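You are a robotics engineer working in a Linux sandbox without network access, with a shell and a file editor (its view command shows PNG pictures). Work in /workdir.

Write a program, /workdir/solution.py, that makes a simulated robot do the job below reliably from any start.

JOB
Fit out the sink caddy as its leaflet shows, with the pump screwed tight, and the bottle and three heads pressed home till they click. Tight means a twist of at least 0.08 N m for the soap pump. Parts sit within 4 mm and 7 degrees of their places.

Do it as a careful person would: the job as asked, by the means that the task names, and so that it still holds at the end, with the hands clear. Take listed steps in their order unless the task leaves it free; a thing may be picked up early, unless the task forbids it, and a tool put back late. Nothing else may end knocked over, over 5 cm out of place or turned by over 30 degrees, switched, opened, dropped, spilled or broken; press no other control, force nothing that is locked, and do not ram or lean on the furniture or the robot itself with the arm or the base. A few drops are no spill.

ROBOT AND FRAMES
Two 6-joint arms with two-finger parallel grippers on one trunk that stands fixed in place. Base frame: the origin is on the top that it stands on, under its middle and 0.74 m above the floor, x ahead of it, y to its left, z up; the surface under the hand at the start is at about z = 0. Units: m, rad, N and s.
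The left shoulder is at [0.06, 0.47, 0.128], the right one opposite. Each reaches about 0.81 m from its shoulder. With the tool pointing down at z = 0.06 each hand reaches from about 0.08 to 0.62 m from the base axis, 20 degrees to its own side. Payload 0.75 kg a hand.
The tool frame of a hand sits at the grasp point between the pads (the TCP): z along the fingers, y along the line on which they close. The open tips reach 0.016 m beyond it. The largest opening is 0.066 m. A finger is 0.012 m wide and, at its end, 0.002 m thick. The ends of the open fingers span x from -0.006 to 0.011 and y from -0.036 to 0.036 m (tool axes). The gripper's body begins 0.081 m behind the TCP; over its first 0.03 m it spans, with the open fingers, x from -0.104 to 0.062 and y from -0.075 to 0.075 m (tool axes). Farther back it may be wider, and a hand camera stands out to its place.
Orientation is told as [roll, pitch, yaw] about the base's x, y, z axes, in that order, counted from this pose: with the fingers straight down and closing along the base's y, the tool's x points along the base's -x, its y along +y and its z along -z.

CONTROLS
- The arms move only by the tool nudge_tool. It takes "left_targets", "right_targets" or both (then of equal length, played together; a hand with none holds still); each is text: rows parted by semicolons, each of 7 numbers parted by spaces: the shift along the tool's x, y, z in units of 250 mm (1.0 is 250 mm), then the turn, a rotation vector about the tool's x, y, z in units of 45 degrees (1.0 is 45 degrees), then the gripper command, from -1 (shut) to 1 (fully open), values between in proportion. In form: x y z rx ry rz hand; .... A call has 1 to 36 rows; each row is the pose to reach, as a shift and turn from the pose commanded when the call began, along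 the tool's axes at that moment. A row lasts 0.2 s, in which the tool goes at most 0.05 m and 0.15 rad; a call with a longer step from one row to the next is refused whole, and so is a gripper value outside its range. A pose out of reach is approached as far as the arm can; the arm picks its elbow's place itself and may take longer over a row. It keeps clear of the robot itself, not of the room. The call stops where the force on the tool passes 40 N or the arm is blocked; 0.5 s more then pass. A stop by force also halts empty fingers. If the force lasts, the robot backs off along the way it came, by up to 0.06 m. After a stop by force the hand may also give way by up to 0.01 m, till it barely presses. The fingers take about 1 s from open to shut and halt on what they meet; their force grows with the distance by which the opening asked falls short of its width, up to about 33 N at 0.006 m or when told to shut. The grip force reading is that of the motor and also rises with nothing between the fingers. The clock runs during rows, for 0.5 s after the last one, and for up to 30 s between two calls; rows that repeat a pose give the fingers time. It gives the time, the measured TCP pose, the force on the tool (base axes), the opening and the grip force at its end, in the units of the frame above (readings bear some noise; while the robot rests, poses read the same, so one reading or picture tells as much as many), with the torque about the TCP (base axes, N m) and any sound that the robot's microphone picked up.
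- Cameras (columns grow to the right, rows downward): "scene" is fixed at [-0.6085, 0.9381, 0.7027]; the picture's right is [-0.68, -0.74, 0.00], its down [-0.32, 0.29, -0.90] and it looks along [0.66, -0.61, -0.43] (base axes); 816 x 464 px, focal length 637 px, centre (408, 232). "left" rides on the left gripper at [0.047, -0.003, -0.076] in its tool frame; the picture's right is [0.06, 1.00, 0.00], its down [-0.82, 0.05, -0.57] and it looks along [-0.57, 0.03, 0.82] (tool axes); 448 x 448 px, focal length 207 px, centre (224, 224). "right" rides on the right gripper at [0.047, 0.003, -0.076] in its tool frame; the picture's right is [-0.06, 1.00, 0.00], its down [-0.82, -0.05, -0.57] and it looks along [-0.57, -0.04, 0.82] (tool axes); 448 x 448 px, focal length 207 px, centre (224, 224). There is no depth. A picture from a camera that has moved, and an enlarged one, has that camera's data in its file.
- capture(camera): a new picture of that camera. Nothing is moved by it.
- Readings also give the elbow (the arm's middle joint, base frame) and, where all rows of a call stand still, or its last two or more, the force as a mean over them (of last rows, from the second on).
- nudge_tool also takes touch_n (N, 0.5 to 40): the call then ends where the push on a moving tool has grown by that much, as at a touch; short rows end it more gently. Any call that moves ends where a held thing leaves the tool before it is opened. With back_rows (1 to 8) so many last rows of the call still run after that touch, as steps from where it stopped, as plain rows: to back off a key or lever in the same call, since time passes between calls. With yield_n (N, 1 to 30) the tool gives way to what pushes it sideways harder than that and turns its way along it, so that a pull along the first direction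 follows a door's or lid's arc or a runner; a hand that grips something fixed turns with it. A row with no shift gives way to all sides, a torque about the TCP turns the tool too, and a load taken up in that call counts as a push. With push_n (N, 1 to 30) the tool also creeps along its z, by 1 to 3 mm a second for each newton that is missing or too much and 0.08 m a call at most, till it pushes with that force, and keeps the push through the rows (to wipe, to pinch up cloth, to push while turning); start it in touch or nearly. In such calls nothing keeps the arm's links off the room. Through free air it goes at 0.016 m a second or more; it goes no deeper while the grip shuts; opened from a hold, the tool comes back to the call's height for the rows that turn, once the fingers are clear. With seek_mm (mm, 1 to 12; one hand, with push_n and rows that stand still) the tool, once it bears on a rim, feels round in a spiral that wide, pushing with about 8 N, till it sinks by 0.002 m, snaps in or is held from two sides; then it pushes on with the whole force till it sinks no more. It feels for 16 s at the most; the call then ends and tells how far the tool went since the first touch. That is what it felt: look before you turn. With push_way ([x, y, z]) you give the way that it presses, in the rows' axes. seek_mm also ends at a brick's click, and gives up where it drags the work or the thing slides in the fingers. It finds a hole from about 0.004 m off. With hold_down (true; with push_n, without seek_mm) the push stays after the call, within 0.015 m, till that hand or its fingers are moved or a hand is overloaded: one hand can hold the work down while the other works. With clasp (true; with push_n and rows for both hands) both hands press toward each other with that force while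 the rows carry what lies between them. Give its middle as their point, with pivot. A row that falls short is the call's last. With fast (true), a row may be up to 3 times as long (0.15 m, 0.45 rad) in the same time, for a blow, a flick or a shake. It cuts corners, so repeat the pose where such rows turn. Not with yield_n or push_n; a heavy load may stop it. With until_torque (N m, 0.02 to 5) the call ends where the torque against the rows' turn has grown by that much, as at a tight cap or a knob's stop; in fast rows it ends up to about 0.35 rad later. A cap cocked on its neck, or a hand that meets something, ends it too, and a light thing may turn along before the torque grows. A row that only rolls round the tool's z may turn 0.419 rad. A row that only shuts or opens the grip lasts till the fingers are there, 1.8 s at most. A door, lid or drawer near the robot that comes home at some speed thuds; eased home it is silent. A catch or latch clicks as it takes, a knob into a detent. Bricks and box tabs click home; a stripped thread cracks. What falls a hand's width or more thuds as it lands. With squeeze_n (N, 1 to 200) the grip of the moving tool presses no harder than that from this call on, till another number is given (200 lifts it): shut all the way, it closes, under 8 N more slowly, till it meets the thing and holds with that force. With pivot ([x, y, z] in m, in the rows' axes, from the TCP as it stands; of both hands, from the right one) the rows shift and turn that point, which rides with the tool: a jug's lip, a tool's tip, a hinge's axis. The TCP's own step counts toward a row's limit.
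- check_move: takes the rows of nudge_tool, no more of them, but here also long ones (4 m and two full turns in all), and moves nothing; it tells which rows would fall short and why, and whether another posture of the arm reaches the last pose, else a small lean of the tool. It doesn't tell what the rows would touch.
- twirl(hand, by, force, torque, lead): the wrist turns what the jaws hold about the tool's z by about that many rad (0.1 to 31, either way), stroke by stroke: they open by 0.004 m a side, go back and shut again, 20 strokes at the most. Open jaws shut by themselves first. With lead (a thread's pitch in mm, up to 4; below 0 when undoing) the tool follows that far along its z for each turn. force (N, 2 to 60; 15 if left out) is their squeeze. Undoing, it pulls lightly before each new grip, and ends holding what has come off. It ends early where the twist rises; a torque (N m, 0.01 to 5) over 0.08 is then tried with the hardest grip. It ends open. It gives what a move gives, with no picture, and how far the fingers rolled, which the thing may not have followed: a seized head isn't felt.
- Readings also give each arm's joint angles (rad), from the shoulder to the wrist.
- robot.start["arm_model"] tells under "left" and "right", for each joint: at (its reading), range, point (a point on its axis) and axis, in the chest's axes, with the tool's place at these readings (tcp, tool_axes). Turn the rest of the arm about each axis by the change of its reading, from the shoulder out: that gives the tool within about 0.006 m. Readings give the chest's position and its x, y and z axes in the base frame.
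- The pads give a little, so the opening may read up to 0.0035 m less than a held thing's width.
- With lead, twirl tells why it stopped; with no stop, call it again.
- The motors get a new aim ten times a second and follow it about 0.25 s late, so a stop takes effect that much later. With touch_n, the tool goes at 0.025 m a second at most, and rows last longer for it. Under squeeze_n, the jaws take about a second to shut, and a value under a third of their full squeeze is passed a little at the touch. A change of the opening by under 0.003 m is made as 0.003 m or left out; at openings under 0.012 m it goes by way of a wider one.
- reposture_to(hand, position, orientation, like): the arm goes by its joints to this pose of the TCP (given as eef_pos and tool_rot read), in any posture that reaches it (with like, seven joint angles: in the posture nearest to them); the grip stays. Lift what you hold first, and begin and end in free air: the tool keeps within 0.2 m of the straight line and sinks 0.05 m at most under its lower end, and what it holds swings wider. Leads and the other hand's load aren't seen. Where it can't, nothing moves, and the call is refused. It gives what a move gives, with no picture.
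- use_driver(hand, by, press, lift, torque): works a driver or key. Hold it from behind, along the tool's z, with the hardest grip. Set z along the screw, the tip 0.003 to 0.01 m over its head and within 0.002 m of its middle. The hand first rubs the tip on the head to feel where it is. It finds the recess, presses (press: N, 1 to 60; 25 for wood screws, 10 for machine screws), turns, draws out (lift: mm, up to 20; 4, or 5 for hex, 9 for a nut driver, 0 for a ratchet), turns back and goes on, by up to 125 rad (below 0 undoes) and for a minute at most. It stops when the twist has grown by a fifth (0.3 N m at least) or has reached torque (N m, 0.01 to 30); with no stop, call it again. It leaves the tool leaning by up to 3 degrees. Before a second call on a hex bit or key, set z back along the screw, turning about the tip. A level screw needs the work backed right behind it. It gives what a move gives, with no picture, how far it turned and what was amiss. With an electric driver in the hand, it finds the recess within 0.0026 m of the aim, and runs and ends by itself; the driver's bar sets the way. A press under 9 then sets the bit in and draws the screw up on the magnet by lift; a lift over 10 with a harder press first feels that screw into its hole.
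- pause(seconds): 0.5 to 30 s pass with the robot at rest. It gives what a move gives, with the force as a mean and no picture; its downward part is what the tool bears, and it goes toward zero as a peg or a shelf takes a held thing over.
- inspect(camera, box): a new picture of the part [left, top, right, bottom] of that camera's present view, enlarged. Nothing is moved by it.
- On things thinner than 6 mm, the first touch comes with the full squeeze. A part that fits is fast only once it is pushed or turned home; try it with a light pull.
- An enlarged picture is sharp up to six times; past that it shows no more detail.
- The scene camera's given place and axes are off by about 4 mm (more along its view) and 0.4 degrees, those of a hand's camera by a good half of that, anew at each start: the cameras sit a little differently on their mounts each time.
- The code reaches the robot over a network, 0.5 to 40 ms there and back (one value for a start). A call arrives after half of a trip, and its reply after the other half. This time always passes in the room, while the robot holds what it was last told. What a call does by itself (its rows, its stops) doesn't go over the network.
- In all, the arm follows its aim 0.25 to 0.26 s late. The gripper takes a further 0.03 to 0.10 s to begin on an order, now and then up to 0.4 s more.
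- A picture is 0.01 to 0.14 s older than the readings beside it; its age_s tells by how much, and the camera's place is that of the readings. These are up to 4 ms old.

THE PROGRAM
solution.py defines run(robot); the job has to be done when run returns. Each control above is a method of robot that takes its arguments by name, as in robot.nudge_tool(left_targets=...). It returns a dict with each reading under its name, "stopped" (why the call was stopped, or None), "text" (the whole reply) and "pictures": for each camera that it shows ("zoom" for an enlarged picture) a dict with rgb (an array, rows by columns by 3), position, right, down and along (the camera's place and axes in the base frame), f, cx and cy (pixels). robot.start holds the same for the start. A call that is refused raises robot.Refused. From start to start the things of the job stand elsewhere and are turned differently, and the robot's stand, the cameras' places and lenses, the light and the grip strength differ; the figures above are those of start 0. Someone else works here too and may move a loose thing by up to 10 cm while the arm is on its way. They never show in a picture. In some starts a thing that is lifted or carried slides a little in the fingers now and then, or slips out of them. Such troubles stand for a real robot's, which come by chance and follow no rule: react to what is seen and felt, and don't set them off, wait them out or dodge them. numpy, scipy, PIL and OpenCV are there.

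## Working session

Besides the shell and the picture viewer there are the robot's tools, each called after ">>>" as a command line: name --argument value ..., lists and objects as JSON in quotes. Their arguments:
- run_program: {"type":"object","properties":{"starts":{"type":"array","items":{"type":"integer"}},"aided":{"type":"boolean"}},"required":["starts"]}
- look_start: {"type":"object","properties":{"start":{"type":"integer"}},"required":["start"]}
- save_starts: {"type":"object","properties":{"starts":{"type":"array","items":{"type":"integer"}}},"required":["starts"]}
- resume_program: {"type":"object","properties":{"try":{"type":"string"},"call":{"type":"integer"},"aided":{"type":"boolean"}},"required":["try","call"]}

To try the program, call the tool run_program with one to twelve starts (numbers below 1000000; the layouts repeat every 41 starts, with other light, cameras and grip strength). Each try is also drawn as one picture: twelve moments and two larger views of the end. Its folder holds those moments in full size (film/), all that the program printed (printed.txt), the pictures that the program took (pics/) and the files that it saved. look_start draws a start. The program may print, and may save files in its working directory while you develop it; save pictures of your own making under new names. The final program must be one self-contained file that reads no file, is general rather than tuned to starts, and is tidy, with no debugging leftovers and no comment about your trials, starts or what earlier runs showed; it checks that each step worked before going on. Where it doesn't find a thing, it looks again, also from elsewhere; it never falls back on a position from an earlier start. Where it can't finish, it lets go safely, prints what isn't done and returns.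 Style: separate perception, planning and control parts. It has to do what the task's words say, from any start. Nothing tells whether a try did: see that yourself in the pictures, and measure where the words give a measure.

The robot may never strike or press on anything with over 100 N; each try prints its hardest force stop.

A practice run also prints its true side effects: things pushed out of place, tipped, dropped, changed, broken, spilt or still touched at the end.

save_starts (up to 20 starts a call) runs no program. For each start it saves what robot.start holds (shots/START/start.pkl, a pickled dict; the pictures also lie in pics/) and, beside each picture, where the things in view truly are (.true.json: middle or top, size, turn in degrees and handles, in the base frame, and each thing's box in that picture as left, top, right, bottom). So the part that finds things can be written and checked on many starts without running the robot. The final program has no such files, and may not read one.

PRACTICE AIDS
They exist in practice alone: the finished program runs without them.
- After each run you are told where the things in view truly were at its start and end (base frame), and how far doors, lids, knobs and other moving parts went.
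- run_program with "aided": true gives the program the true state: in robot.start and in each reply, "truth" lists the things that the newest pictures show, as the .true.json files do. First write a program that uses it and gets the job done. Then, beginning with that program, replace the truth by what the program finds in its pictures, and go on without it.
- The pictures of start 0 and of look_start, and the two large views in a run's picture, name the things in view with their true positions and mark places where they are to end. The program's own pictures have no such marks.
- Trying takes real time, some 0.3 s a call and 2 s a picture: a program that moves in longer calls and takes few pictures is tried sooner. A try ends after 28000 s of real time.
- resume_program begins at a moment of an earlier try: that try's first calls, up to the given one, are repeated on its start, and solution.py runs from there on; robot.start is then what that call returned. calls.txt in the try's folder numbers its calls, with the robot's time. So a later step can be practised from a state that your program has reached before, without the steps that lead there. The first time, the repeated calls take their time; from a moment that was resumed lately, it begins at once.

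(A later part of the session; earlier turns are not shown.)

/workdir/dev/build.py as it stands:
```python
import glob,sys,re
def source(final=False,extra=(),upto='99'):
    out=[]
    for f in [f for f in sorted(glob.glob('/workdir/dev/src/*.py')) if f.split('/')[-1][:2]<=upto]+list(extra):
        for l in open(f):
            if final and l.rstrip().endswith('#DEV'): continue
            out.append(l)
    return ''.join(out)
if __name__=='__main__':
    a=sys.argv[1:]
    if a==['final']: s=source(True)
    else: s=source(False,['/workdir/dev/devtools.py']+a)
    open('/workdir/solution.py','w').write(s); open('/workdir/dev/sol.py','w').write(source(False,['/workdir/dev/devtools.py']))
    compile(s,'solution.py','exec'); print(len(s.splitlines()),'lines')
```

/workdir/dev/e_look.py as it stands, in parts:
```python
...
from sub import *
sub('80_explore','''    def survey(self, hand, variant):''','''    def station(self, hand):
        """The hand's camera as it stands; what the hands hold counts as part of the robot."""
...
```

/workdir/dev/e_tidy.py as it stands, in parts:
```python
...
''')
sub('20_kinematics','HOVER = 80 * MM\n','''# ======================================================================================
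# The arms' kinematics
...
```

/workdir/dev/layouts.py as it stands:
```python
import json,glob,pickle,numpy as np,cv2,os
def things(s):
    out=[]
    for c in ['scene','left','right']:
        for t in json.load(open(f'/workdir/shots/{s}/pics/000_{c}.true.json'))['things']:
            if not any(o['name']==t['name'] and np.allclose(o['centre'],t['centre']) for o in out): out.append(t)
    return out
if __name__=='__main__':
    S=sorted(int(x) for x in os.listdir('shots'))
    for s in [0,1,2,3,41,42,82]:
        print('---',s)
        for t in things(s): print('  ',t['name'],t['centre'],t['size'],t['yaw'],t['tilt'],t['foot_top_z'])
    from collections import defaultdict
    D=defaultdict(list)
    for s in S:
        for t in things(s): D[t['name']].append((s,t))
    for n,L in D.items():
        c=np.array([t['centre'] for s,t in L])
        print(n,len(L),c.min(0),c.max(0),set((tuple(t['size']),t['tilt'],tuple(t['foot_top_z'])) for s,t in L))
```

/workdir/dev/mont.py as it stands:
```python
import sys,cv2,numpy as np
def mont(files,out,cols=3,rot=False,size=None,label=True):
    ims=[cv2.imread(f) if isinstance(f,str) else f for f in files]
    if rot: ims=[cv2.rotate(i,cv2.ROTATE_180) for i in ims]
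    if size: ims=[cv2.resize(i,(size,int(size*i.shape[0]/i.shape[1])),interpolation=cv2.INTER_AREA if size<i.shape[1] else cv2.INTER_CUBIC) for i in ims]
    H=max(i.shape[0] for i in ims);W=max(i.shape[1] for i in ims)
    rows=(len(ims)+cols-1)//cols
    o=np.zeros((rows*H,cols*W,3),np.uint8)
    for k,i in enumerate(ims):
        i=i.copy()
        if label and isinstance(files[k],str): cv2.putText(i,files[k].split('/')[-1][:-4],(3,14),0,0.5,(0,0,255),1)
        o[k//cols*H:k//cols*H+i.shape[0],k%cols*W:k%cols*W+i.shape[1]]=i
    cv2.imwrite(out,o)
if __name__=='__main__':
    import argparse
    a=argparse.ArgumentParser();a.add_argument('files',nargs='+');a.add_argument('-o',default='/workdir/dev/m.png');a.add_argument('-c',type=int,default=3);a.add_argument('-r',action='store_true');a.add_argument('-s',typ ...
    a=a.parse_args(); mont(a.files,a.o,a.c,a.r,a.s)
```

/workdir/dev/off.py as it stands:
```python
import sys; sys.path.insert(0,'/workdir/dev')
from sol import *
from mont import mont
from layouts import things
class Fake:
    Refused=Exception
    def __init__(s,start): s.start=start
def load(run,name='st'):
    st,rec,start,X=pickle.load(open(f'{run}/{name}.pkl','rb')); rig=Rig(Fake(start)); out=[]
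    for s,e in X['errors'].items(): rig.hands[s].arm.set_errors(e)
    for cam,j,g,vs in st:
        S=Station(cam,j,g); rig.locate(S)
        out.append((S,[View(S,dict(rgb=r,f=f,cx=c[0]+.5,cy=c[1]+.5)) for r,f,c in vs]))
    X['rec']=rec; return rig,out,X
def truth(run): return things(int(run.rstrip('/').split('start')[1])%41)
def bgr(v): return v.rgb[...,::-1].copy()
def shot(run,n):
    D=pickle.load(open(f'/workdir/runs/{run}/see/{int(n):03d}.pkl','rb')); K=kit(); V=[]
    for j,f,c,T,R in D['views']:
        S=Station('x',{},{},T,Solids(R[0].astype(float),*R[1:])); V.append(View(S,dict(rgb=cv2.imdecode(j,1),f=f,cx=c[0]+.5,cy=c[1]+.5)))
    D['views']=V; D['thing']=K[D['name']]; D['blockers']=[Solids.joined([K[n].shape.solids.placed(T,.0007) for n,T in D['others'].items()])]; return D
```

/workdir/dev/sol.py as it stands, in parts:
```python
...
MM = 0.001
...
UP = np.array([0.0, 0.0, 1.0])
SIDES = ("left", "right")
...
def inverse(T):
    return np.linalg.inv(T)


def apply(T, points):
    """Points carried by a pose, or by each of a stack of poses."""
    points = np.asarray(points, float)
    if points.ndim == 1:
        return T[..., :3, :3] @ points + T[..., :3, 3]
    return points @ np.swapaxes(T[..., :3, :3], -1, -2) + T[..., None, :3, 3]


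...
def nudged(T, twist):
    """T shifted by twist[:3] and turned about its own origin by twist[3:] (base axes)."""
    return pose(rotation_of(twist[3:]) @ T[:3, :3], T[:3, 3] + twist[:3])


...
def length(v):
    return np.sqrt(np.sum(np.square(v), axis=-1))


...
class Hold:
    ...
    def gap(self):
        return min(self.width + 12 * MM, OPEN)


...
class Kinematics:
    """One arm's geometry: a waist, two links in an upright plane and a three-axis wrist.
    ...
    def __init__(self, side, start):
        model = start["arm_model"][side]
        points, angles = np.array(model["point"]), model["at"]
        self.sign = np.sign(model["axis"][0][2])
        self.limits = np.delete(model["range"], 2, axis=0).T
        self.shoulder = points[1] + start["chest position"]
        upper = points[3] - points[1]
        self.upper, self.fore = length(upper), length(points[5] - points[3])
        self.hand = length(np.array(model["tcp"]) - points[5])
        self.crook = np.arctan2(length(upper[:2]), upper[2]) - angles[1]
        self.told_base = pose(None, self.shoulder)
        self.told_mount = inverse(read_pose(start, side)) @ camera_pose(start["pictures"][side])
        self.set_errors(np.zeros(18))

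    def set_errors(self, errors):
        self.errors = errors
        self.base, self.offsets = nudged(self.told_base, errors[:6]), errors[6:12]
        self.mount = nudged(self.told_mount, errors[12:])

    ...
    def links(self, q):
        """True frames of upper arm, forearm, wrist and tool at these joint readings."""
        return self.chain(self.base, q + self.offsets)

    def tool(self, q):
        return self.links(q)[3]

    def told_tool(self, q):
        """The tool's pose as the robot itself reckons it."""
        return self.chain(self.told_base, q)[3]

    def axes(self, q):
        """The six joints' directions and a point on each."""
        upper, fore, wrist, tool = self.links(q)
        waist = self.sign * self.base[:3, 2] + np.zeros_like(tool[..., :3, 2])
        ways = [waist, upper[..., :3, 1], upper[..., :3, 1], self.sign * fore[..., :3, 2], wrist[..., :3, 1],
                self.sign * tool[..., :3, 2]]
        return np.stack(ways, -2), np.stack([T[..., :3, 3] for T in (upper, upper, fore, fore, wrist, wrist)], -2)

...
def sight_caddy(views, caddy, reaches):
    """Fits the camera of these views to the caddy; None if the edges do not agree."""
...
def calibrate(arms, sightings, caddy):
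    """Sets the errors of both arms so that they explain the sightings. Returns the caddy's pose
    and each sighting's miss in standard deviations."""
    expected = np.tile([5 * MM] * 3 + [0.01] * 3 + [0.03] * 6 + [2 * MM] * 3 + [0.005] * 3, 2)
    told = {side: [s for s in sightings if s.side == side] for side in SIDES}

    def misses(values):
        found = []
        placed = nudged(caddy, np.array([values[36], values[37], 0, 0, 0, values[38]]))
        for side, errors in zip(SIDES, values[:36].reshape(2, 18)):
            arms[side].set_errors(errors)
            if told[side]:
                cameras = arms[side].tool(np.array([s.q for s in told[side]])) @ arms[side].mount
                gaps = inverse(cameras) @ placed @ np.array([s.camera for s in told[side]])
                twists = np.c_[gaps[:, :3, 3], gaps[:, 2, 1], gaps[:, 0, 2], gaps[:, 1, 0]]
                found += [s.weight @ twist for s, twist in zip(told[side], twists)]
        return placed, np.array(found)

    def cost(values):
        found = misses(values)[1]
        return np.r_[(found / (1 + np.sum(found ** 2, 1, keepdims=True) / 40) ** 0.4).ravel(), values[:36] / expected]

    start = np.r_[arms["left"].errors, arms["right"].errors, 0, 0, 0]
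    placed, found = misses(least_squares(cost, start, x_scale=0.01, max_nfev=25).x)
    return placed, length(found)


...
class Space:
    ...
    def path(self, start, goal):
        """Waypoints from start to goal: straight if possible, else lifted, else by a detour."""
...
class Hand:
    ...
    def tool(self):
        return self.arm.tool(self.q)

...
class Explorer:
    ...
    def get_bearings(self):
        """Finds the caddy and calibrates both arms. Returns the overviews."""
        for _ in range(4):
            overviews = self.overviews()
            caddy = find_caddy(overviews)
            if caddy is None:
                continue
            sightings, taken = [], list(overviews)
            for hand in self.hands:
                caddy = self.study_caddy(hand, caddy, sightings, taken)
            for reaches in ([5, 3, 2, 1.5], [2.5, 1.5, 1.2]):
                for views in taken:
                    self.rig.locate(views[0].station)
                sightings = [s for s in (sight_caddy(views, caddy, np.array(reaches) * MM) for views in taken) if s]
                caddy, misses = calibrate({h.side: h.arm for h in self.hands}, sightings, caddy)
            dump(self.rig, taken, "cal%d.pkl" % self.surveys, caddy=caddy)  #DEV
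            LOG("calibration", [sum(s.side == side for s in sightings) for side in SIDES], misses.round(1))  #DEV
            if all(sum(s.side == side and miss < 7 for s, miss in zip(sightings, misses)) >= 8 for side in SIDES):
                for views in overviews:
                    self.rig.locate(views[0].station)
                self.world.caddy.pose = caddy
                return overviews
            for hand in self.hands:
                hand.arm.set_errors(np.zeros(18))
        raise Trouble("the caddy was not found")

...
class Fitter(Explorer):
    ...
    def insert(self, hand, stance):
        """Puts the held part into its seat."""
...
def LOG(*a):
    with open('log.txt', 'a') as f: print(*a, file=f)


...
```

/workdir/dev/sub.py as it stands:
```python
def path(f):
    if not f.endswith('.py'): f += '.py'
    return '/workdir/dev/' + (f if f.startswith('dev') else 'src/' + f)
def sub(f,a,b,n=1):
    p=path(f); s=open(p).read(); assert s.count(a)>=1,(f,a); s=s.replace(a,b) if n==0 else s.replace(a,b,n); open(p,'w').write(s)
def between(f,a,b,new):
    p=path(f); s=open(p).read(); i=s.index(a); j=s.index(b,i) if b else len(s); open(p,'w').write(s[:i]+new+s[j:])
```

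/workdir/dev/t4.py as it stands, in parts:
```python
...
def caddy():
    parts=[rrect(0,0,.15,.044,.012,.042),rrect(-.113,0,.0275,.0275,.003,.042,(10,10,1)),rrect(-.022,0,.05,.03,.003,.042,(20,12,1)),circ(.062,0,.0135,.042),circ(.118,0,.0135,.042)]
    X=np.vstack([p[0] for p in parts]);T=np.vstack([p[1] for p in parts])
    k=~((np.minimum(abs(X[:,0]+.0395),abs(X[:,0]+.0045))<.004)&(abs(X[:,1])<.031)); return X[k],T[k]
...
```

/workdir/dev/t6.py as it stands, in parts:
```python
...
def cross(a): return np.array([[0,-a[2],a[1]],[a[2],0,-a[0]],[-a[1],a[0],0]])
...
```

```bash
cd /workdir; grep calibration runs/087_start253/log.txt; cat > dev/t90.py <<'EOF'
import sys; sys.path.insert(0,'/workdir/dev')
from off import *
import sol
np.set_printoptions(precision=2,suppress=True,linewidth=200)
run=sys.argv[1]
rig,out,X=load(run,'cal1'); caddy=X['caddy']; arms={s:h.arm for s,h in rig.hands.items()}
for s in arms: print(s, arms[s].errors*1e3)
S=[sight_caddy(v,caddy,np.array([2.5,1.5,1.2])*MM) for _,v in out]
ims=[]
for (st,v),s in zip(out,S):
    if s is None: print(st.camera,None); continue
    cam=arms[s.side].tool(s.q)@arms[s.side].mount; gap=inverse(cam)@caddy@s.camera
    tw=np.r_[gap[:3,3],gap[2,1],gap[0,2],gap[1,0]]
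    print(s.side,s.q,'miss',round(length(s.weight@tw),1),tw*1e3,'dist',round(length(s.camera[:3,3]),2), round(v[0].focal))
print({k:(p['f'],p['cx'],p['cy']) for k,p in rig.robot.start['pictures'].items()})
EOF
python3 dev/t90.py runs/087_start253
```

```text
calibration [13, 14] [ 2.2  1.5  1.6  1.1  2.3  4.3  2.5  1.   3.6  3.3  0.4  1.   1.4  8.   7.7  3.8 10.9  6.6  2.5  5.9  2.1  5.9  4.3  7.5 13.  10.   9.2]
left [  1.08   2.34   0.28   1.87   6.29   1.91 -17.2   -4.4   -1.85  17.35  29.7   -9.87  -2.42   0.03   5.79  -4.06   2.15   0.3 ]
right [ -1.09  -2.35   4.94   4.78   1.87   2.17  19.52  -0.57   2.36 -23.01 -46.76  12.02  -0.06   0.75   4.3    0.2   -1.96   0.12]
left None
left None
left None
left [ 0.6   0.32  0.74  0.01  1.78 -2.52] miss 2.1 [ 0.26  1.45 -0.81  3.9  -0.67  1.95] dist 0.55 207
left [ 1.06  0.23  0.82 -0.13  2.03 -2.15] miss 1.5 [ 0.45 -0.49  0.01 -0.85 -0.63 -0.74] dist 0.5 207
left None
right None
right [ 0.15 -0.29  1.65  0.02  1.94  0.16] miss 7.9 [ 2.9   3.1  -3.18  5.01 -3.3  -2.84] dist 0.5 207
right None
right [ 0.75  0.14  0.93 -0.14  1.79 -2.44] miss 7.7 [-0.95  1.69  3.06  3.38  0.45 -2.62] dist 0.45 207
right [ 1.06  0.06  0.97 -0.13  2.06 -2.15] miss 3.8 [ 0.06 -1.02  0.34 -0.21 -2.62 -1.37] dist 0.45 207
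right None
left [ 1.29  0.63  0.88 -0.38  1.24  0.81] miss 1.6 [ 0.17 -0.05  0.37 -0.26  0.42 -0.61] dist 0.25 207
left [ 1.58  0.36  1.34 -0.78  1.19 -1.33] miss 1.0 [-0.37 -0.51 -0.39 -2.11  0.54  0.28] dist 0.34 207
left [ 1.11  0.53  0.71  0.02  1.53 -2.  ] miss 2.3 [-0.43 -0.03  0.75  0.38  1.17  0.87] dist 0.35 332
left [ 0.58  0.5   0.67  0.65  1.72 -2.86] miss 4.2 [ 1.93  2.13  0.65  5.3  -6.4   0.53] dist 0.46 535
left [ 1.63  0.84  0.5  -0.79  1.69 -2.21] miss 2.5 [-0.68 -0.53 -0.95 -1.98  1.79  1.29] dist 0.35 356
left [ 0.86 -0.02  1.96  0.82  0.56 -2.79] miss 1.0 [ 0.03  0.39  0.4   0.97 -0.44  1.12] dist 0.33 346
left [ 1.52 -0.42  2.15 -0.79  0.73 -1.14] miss 3.7 [ 1.91 -0.85 -1.7  -3.8  -2.83 -4.94] dist 0.46 548
left [ 1.08 -0.02  1.8   0.08  0.61  0.48] miss 3.2 [-0.89  1.13  0.04  4.03  2.67 -2.47] dist 0.34 363
left [0.43 0.07 1.58 0.88 1.33 0.21] miss 0.4 [ 0.18 -0.08 -0.01 -0.13 -0.3   0.22] dist 0.46 579
left [ 0.55 -0.29  2.05  0.92  0.9   2.81] miss 1.0 [-0.08  0.33  0.16  0.97 -0.69  1.47] dist 0.45 561
left [ 1.69 -0.09  1.69 -0.73  1.15  2.34] miss 1.3 [ 1.02  0.05  0.53  0.04 -1.93 -0.53] dist 0.46 506
right [ 1.24 -0.05  1.86 -0.53  1.22  1.4 ] miss 10.9 [-0.01  3.01 -0.75 -1.47  0.46  2.03] dist 0.27 207
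right [ 0.55 -0.54  2.21  0.44  1.06  0.37] miss 6.6 [-0.65  0.35 -2.03  1.95  1.13 -1.17] dist 0.36 207
right [ 0.07 -0.2   1.6   0.68  1.81  0.16] miss 2.4 [ 0.89 -0.63 -0.84 -0.58 -2.05 -1.3 ] dist 0.47 542
right [ 0.8   0.03  1.65  0.2   1.36 -1.84] miss 5.8 [ 0.27  1.   -1.38  3.7  -1.22 -1.35] dist 0.26 252
right [ 0.99  0.51  0.87 -0.09  2.01 -2.71] miss 2.1 [ 0.09  0.18  0.57  3.12  0.54 -0.3 ] dist 0.26 242
right [ 1.55  0.51  0.96 -0.76  2.02 -1.28] miss 5.9 [ 0.49 -1.25 -0.3  -8.11 -2.39 -3.2 ] dist 0.37 388
right [ 1.5   0.65  0.64 -0.76  2.17  1.2 ] miss 4.3 [ 0.45 -0.73  0.82 -2.    1.59 -0.55] dist 0.36 347
right [0.42 0.04 1.01 0.46 2.   2.74] miss 7.5 [0.18 0.77 2.72 3.48 1.47 4.5 ] dist 0.48 465
right [ 0.16 -0.55  2.49  0.96  1.1   2.94] miss 13.0 [-2.23  3.68  0.04 -0.8   0.71 -4.48] dist 0.35 413
right [ 0.43 -0.55  2.26  0.6   1.08 -2.86] miss 9.9 [-0.59  2.84 -0.08 -2.85  1.21 -0.71] dist 0.36 386
right [ 1.65 -0.21  2.04 -0.8   1.38 -1.84] miss 9.2 [ 1.62 -0.98 -1.14  3.86 -0.73  3.16] dist 0.37 383
{'scene': (637.4, 408.0, 232.0), 'right': (206.7, 224.0, 224.0), 'left': (206.7, 224.0, 224.0)}
```

```bash
cd /workdir; cat > dev/t91.py <<'EOF'
import sys; sys.path.insert(0,'/workdir/dev')
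from off import *
np.set_printoptions(precision=1,suppress=True,linewidth=200)
run=sys.argv[1]
rig,out,X=load(run,'cal1'); caddy=X['caddy']; arms={s:h.arm for s,h in rig.hands.items()}
S=[s for s in (sight_caddy(v,caddy,np.array([2.5,1.5,1.2])*MM) for _,v in out) if s]
def torque(arm,q):
    upper,fore,_,tool=arm.links(q); ways,origins=arm.axes(q)
    masses=((0.8,apply(upper,0.2*UP),2),(0.75,apply(fore,0.17*UP),3),(0.9,apply(tool,[-0.012,0,-0.12]),6))
    return sum(np.sum(ways*np.cross(p[...,None,:]-origins,-9.81*m*UP),-1)*(np.arange(6)<b) for m,p,b in masses)
for side in SIDES:
    arm=arms[side]; T=[s for s in S if s.side==side]; Q=np.array([s.q for s in T]); e0=arm.errors.copy(); tq=torque(arm,Q); L=(arm.upper,arm.fore)
    expected=np.array([5*MM]*3+[0.01]*3+[0.03]*6+[2*MM]*3+[0.005]*3)
    for name,n,sd in (('none',0,1),('links',2,3e-3),('gain',6,0.01),('sag',6,0.01),('caddy',3,0.005),('caddy6',6,0.005),('back',6,0.01),('sin',12,0.01)):
        def misses(v):
            arm.set_errors(v[:18]); x=v[18:]; q=Q.copy(); arm.upper,arm.fore=L; C=caddy
            if name=='links': arm.upper+=x[0]; arm.fore+=x[1]
            if name=='gain': q=q+x*(q-q.mean(0))
            if name=='sag': q=q+x*tq
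            if name=='back': q=q+x*np.tanh(tq/0.05)
            if name=='sin': q=q+x[:6]*np.sin(q)+x[6:]*np.cos(q)
            if name=='caddy': C=nudged(caddy,np.array([x[0],x[1],0,0,0,x[2]]))
            if name=='caddy6': C=nudged(caddy,x)
            g=inverse(arm.tool(q)@arm.mount)@C@np.array([s.camera for s in T])
            tw=np.c_[g[:,:3,3],g[:,2,1],g[:,0,2],g[:,1,0]]
            return np.array([s.weight@t for s,t in zip(T,tw)])
        r=least_squares(lambda v: np.r_[misses(v).ravel(),v[:18]/expected,v[18:]/sd],np.r_[e0,np.zeros(n)],x_scale=0.01)
        print(side,name,'cost',round(2*r.cost),length(misses(r.x)),r.x[18:]*1e3, '' if n else r.x*1e3)
EOF
python3 dev/t91.py runs/087_start253
```

```text
left none cost 80 [2.2 1.6 1.8 1.  2.4 4.  2.4 1.1 3.6 3.1 0.5 1.1 1.5] [] [  1.    2.3   0.4   2.4   6.5   1.9 -17.3  -4.7  -2.   17.4  29.7 -10.   -2.4   0.    5.8  -4.    2.2   0.3]
left links cost 79 [2.2 1.6 1.6 1.  2.3 4.  2.5 1.1 3.5 3.1 0.6 1.2 1.5] [ 0.2 -0. ] 
left gain cost 76 [2.  1.7 1.8 0.9 2.3 3.8 2.2 0.8 3.4 3.  1.  1.3 1.7] [-0.2 -0.9 -0.3  0.5 -1.3  0. ] 
left sag cost 78 [2.1 1.8 1.7 1.  2.4 3.9 2.3 1.  3.5 3.  0.7 1.1 1.6] [ 0.2 -0.1  0.5 -0.6  0.7  3.6] 
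left caddy cost 79 [2.2 1.6 1.8 1.  2.4 4.  2.4 1.1 3.6 3.1 0.5 1.1 1.5] [-0.5 -1.2  0.1] 
left caddy6 cost 79 [2.2 1.6 1.8 1.  2.4 4.  2.4 1.1 3.6 3.1 0.6 1.1 1.5] [-0.4 -1.2  0.1 -0.3 -1.3  0.1] 
left back cost 78 [2.2 1.5 1.7 1.  2.2 4.  2.5 1.2 3.5 2.9 0.8 1.  1.7] [-0.1 -0.5 -0.2 -0.5  0.1  0.5] 
left sin cost 69 [1.9 1.8 1.3 1.2 2.1 3.4 1.7 0.9 3.4 2.7 1.  1.3 1.4] [-1.9  0.2  2.   1.   0.5  0.4 -1.9  2.8  0.6  3.8  2.   0.2] 
right none cost 721 [7.1 8.1 5.7 7.8 6.7 3.2 6.3 4.4 8.  6.7 8.2 9.9 7.7 7.4] [] [ -1.3  -2.1   5.5   6.8   1.5   2.2  19.5   2.5   0.5 -23.8 -44.9  12.1  -0.5   0.7   4.4  -0.1  -1.9   0.1]
right links cost 207 [5.9 3.8 3.4 2.7 2.8 2.6 3.8 2.8 4.7 3.4 5.  2.4 3.  4.5] [ 1.8 -5.2] 
right gain cost 347 [6.1 6.5 3.2 6.2 3.3 2.5 6.  2.5 6.5 3.7 5.5 4.7 4.3 4.9] [-4.   5.4 -5.8 -2.3 -9.7  0.5] 
right sag cost 487 [5.8 8.2 7.3 6.1 3.9 2.5 6.4 3.3 5.9 3.  7.9 7.2 4.8 5.1] [-0.4  2.5 -0.2  6.4 11.3 -9.2] 
right caddy cost 721 [7.1 8.1 5.7 7.8 6.7 3.2 6.3 4.4 8.  6.7 8.2 9.9 7.7 7.4] [ 0.7  1.  -0.5] 
right caddy6 cost 721 [7.1 8.1 5.7 7.8 6.7 3.2 6.3 4.4 8.  6.7 8.2 9.9 7.7 7.4] [ 0.8  1.  -2.8 -0.6 -0.9 -0.5] 
right back cost 680 [ 5.9  7.7  6.   7.8  7.6  2.9  5.5  4.6  7.   5.4  7.5 10.3  7.7  7.5] [0.2 0.7 0.  3.1 1.4 0.9] 
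right sin cost 320 [6.3 6.  2.9 5.7 3.4 3.5 4.6 2.1 6.6 3.3 4.9 5.2 3.3 5. ] [ -0.3   5.4  -8.4  -3.7 -10.6   0.9   4.6   9.2   6.9  -3.6  11.3  -0.4] 
```

```bash
cd /workdir; cat > /tmp/t.py <<'EOF'
import sys,glob; sys.path.insert(0,'/workdir/dev')
from off import *
np.set_printoptions(precision=4,suppress=True,linewidth=200)
for f in sorted(glob.glob('runs/081*/cp_1[01]?.pkl')+glob.glob('runs/087*/cp_*.pkl')):
    st=pickle.load(open(f,'rb'))['start']
    print(f,[(round(k.upper*1e3,1),round(k.fore*1e3,1),round(k.hand*1e3,1),round(k.crook,4), (k.shoulder*1e3).round(1)) for k in (Kinematics(s,st) for s in SIDES)])
print(st['arm_model']['right'])
EOF
python3 /tmp/t.py
```

```text
runs/081_start247/cp_116.pkl [(np.float64(305.8), np.float64(300.1), np.float64(199.7), np.float64(0.196), array([ 59.9, 469.9, 127.9])), (np.float64(305.9), np.float64(300.0), np.float64(199.7), np.float64(0.1959), array([  59.9, -470.1,  127.9]))]
runs/081_start253/cp_115.pkl [(np.float64(305.9), np.float64(299.9), np.float64(199.7), np.float64(0.196), array([ 60.1, 469.9, 128. ])), (np.float64(305.9), np.float64(300.0), np.float64(199.7), np.float64(0.3885), array([  60.1, -470.1,  128. ]))]
runs/081_start260/cp_115.pkl [(np.float64(305.9), np.float64(300.1), np.float64(199.7), np.float64(0.1958), array([ 60. , 469.8, 127.9])), (np.float64(305.9), np.float64(299.9), np.float64(199.7), np.float64(0.1959), array([  60. , -470.2,  127.9]))]
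runs/081_start262/cp_114.pkl [(np.float64(305.8), np.float64(300.1), np.float64(199.7), np.float64(0.1958), array([ 60. , 470. , 128.1])), (np.float64(305.9), np.float64(300.0), np.float64(199.8), np.float64(0.196), array([  60. , -470. ,  128.1]))]
runs/081_start263/cp_115.pkl [(np.float64(305.9), np.float64(300.0), np.float64(199.7), np.float64(0.1959), array([ 59.9, 470.1, 127.9])), (np.float64(305.9), np.float64(300.0), np.float64(199.7), np.float64(0.1959), array([  59.9, -469.9,  127.9]))]
runs/081_start269/cp_113.pkl [(np.float64(305.9), np.float64(300.0), np.float64(199.7), np.float64(0.196), array([ 60. , 469.9, 127.9])), (np.float64(305.9), np.float64(300.0), np.float64(199.7), np.float64(0.1959), array([  60. , -470.1,  127.9]))]
runs/081_start270/cp_112.pkl [(np.float64(305.8), np.float64(300.0), np.float64(199.7), np.float64(0.1958), array([ 59.9, 469.8, 128.1])), (np.float64(305.9), np.float64(300.0), np.float64(199.7), np.float64(0.1959), array([  59.9, -470.2,  128.1]))]
runs/081_start281/cp_118.pkl [(np.float64(305.9), np.float64(300.0), np.float64(199.7), np.float64(0.1958), array([ 60.1, 470. , 128.1])), (np.float64(305.9), np.float64(300.0), np.float64(199.7), np.float64(0.1958), array([  60.1, -470. ,  128.1]))]
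runs/081_start282/cp_113.pkl [(np.float64(305.9), np.float64(300.0), np.float64(199.7), np.float64(0.196), array([ 60. , 469.9, 128.2])), (np.float64(305.9), np.float64(300.0), np.float64(199.8), np.float64(0.1961), array([  60. , -470.1,  128.2]))]
runs/081_start286/cp_110.pkl [(np.float64(305.9), np.float64(300.0), np.float64(199.7), np.float64(0.1957), array([ 60. , 469.9, 128. ])), (np.float64(305.9), np.float64(300.0), np.float64(199.7), np.float64(0.196), array([  60. , -470.1,  128. ]))]
runs/081_start314/cp_111.pkl [(np.float64(305.9), np.float64(300.0), np.float64(199.8), np.float64(0.1959), array([ 60. , 469.9, 128.1])), (np.float64(305.9), np.float64(300.0), np.float64(199.7), np.float64(0.2469), array([  60. , -470.1,  128.1]))]
runs/087_start253/cp_115.pkl [(np.float64(305.9), np.float64(299.9), np.float64(199.7), np.float64(0.196), array([ 60.1, 469.9, 128. ])), (np.float64(305.9), np.float64(300.0), np.float64(199.7), np.float64(0.3885), array([  60.1, -470.1,  128. ]))]
{'at': [0.45082, -0.29217, 0.0, 1.67848, 0.0, 1.76732, 0.4496], 'range': [[-3.05433, 3.05433], [-1.81514, 1.22173], [0.0, 0.0], [0.03491, 3.10669], [-3.05433, 3.05433], [-1.8326, 2.19911], [-3.05433, 3.05433]], 'point': [[0.06, -0.47, -0.048], [0.06, -0.47, 0.0], [0.06, -0.47, 0.0], [0.0335, -0.4828, 0.3045], [0.2105, -0.3971, 0.3412], [0.299, -0.3543, 0.3595], [0.2979, -0.3549, 0.2548]], 'axis': [[0.0, 0.0, 1.0], [-0.4357, 0.9001, 0.0], [0.0, 0.0, 0.0], [-0.4357, 0.9001, 0.0], [0.8848, 0.4283, 0.1835], [-0.4357, 0.9001, -0.0001], [-0.0109, -0.0053, -0.9999]], 'slides': [False, False, False, False, False, False, False], 'tcp': [0.2969, -0.3554, 0.1598], 'tool_axes': [[-0.9999, -0.0005, 0.0101], [-0.0005, 1.0, -0.0053], [-0.0101, -0.0053, -0.9999]]}
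```

```bash
cd /workdir; cat > /tmp/t.py <<'EOF'
import sys,glob; sys.path.insert(0,'/workdir/dev')
from off import *
np.set_printoptions(precision=4,suppress=True,linewidth=200)
seen={}
for f in sorted(glob.glob('shots/*/start.pkl')):
    n=int(f.split('/')[1]); st=pickle.load(open(f,'rb'))
    K=[Kinematics(s,st) for s in SIDES]
    bad=[(s,round(k.crook,3)) for s,k in zip(SIDES,K) if abs(k.crook-0.196)>0.001]
    miss=[length(k.told_tool(np.delete(st[s+'_joint angles'],2))[:3,3]-st[s+'_eef_pos'])*1e3 for s,k in zip(SIDES,K)]
    if bad or max(miss)>1.5: print(n,n%41,bad,np.round(miss,1))
    seen[n%41]=1
print(len(seen))
EOF
python3 /tmp/t.py
python3 - <<'EOF'
import sys
sys.path.insert(0,'dev')
from sub import *
sub('20_kinematics','np.arctan2(length(upper[:2]), upper[2]) - angles[1]','np.arctan2(upper @ np.cross(model["axis"][1], UP), upper[2]) - angles[1]')
sub('35_calibration','''    told = {side: [s for s in sightings if s.side == side] for side in SIDES}
''','''    told = {side: [s for s in sightings if s.side == side] for side in SIDES}
''')
EOF
python3 dev/build.py; echo after; python3 /tmp/t.py;  python3 dev/t91.py runs/087_start253 | grep none
```

```text
1015 31 [('right', np.float64(0.223))] [0.1 8.4]
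1031 6 [('left', np.float64(0.286))] [28.   0.8]
1032 7 [('right', np.float64(0.297))] [ 0.6 31. ]
1052 27 [('right', np.float64(0.456))] [ 0.3 79.5]
1062 37 [('left', np.float64(0.204))] [2.1 0.4]
1073 7 [('right', np.float64(0.244))] [ 0.5 14.7]
27 27 [('right', np.float64(0.382))] [ 0.6 56.5]
31 31 [('right', np.float64(0.339))] [ 0.3 43.8]
7 7 [('right', np.float64(0.207))] [0.5 3.4]
41
3323 lines
after
41
left none cost 80 [2.2 1.6 1.8 1.  2.4 4.  2.4 1.1 3.6 3.1 0.5 1.1 1.5] [] [  1.    2.3   0.4   2.4   6.5   1.9 -17.3  -4.7  -2.   17.4  29.7 -10.   -2.4   0.    5.8  -4.    2.2   0.3]Traceback (most recent call last):
  File "/workdir/dev/t91.py", line 12, in <module>
    arm=arms[side]; T=[s for s in S if s.side==side]; Q=np.array([s.q for s in T]); e0=arm.errors.copy(); tq=torque(arm,Q); L=(arm.upper,arm.fore)
                                                                                                             ~~~~~~^^^^^^^
  File "/workdir/dev/t91.py", line 8, in torque
    upper,fore,_,tool=arm.links(q); ways,origins=arm.axes(q)
                      ~~~~~~~~~^^^
  File "/workdir/dev/sol.py", line 600, in links
    return self.chain(self.base, q + self.offsets)
                                 ~~^~~~~~~~~~~~~~
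ValueError: operands could not be broadcast together with shapes (0,) (6,) 
```

```bash
cd /workdir; cat > /tmp/e3.py <<'EOF'
import sys
sys.path.insert(0,'dev')
from sub import *
sub('35_calibration','''    """Sets the errors of both arms so that they explain the sightings. Returns the caddy's pose
    and each sighting's miss in standard deviations."""''','''    """Sets the errors of both arms so that they explain the sightings. Returns the caddy's pose
    and the fewest sightings of either arm that they explain well."""''')
sub('35_calibration','''    return placed, length(found)
''','''    LOG("calibration", [len(told[side]) for side in SIDES], length(found).round(1)) if len(sightings) > 22 else 0  #DEV
    return placed, min(np.sum(rows < 7) for rows in np.split(length(found), [len(told["left"])]))
''')
sub('80_explore','caddy, misses = calibrate(','caddy, explained = calibrate(')
sub('80_explore','''            LOG("calibration", [sum(s.side == side for s in sightings) for side in SIDES], misses.round(1))  #DEV
            if all(sum(s.side == side and miss < 7 for s, miss in zip(sightings, misses)) >= 8 for side in SIDES):
''','''            if explained >= 8:
''')
EOF
python3 /tmp/e3.py; grep -n "^SIDES" dev/src/*.py; python3 - <<'EOF'
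import numpy as np
def length(v): return np.sqrt(np.sum(np.square(v), axis=-1))
try: print(length(np.array([])), np.split(length(np.array([])),[0]))
except Exception as e: print('ERR',e)
EOF
```

```text
dev/src/00_head.py:22:SIDES = ("left", "right")
ERR tuple index out of range
```

```bash
cd /workdir; python3 - <<'EOF'
import sys
sys.path.insert(0,'dev')
from sub import *
sub('35_calibration','return placed, np.array(found)\n','return placed, np.reshape(found, (-1, 6))\n')
EOF
python3 dev/build.py && python3 dev/lint.py
```

```text
3323 lines
long: [(1217, 268), (1330, 223), (1475, 134), (1922, 122), (1926, 122), (2537, 121), (2794, 145), (2808, 130), (3002, 189), (3155, 141), (3197, 131), (3200, 126), (3219, 156), (3227, 129), (3228, 132), (3236, 308), (3240, 140), (3257, 158), (3258, 122), (3260, 213), (3261, 144), (3262, 145), (3268, 233), (3273, 227), (3279, 149), (3289, 236), (3290, 197), (3291, 130), (3297, 175), (3301, 141), (3308, 146), (3313, 222)]
unused def Log
unused def overlay
unused def true_poses
unused def save
unused import glob
unused import json
unused const KEPT
unused in overlay {'k', 'crop'}
unused in true_poses {'colours'}
attrs never read {'truth'}
```

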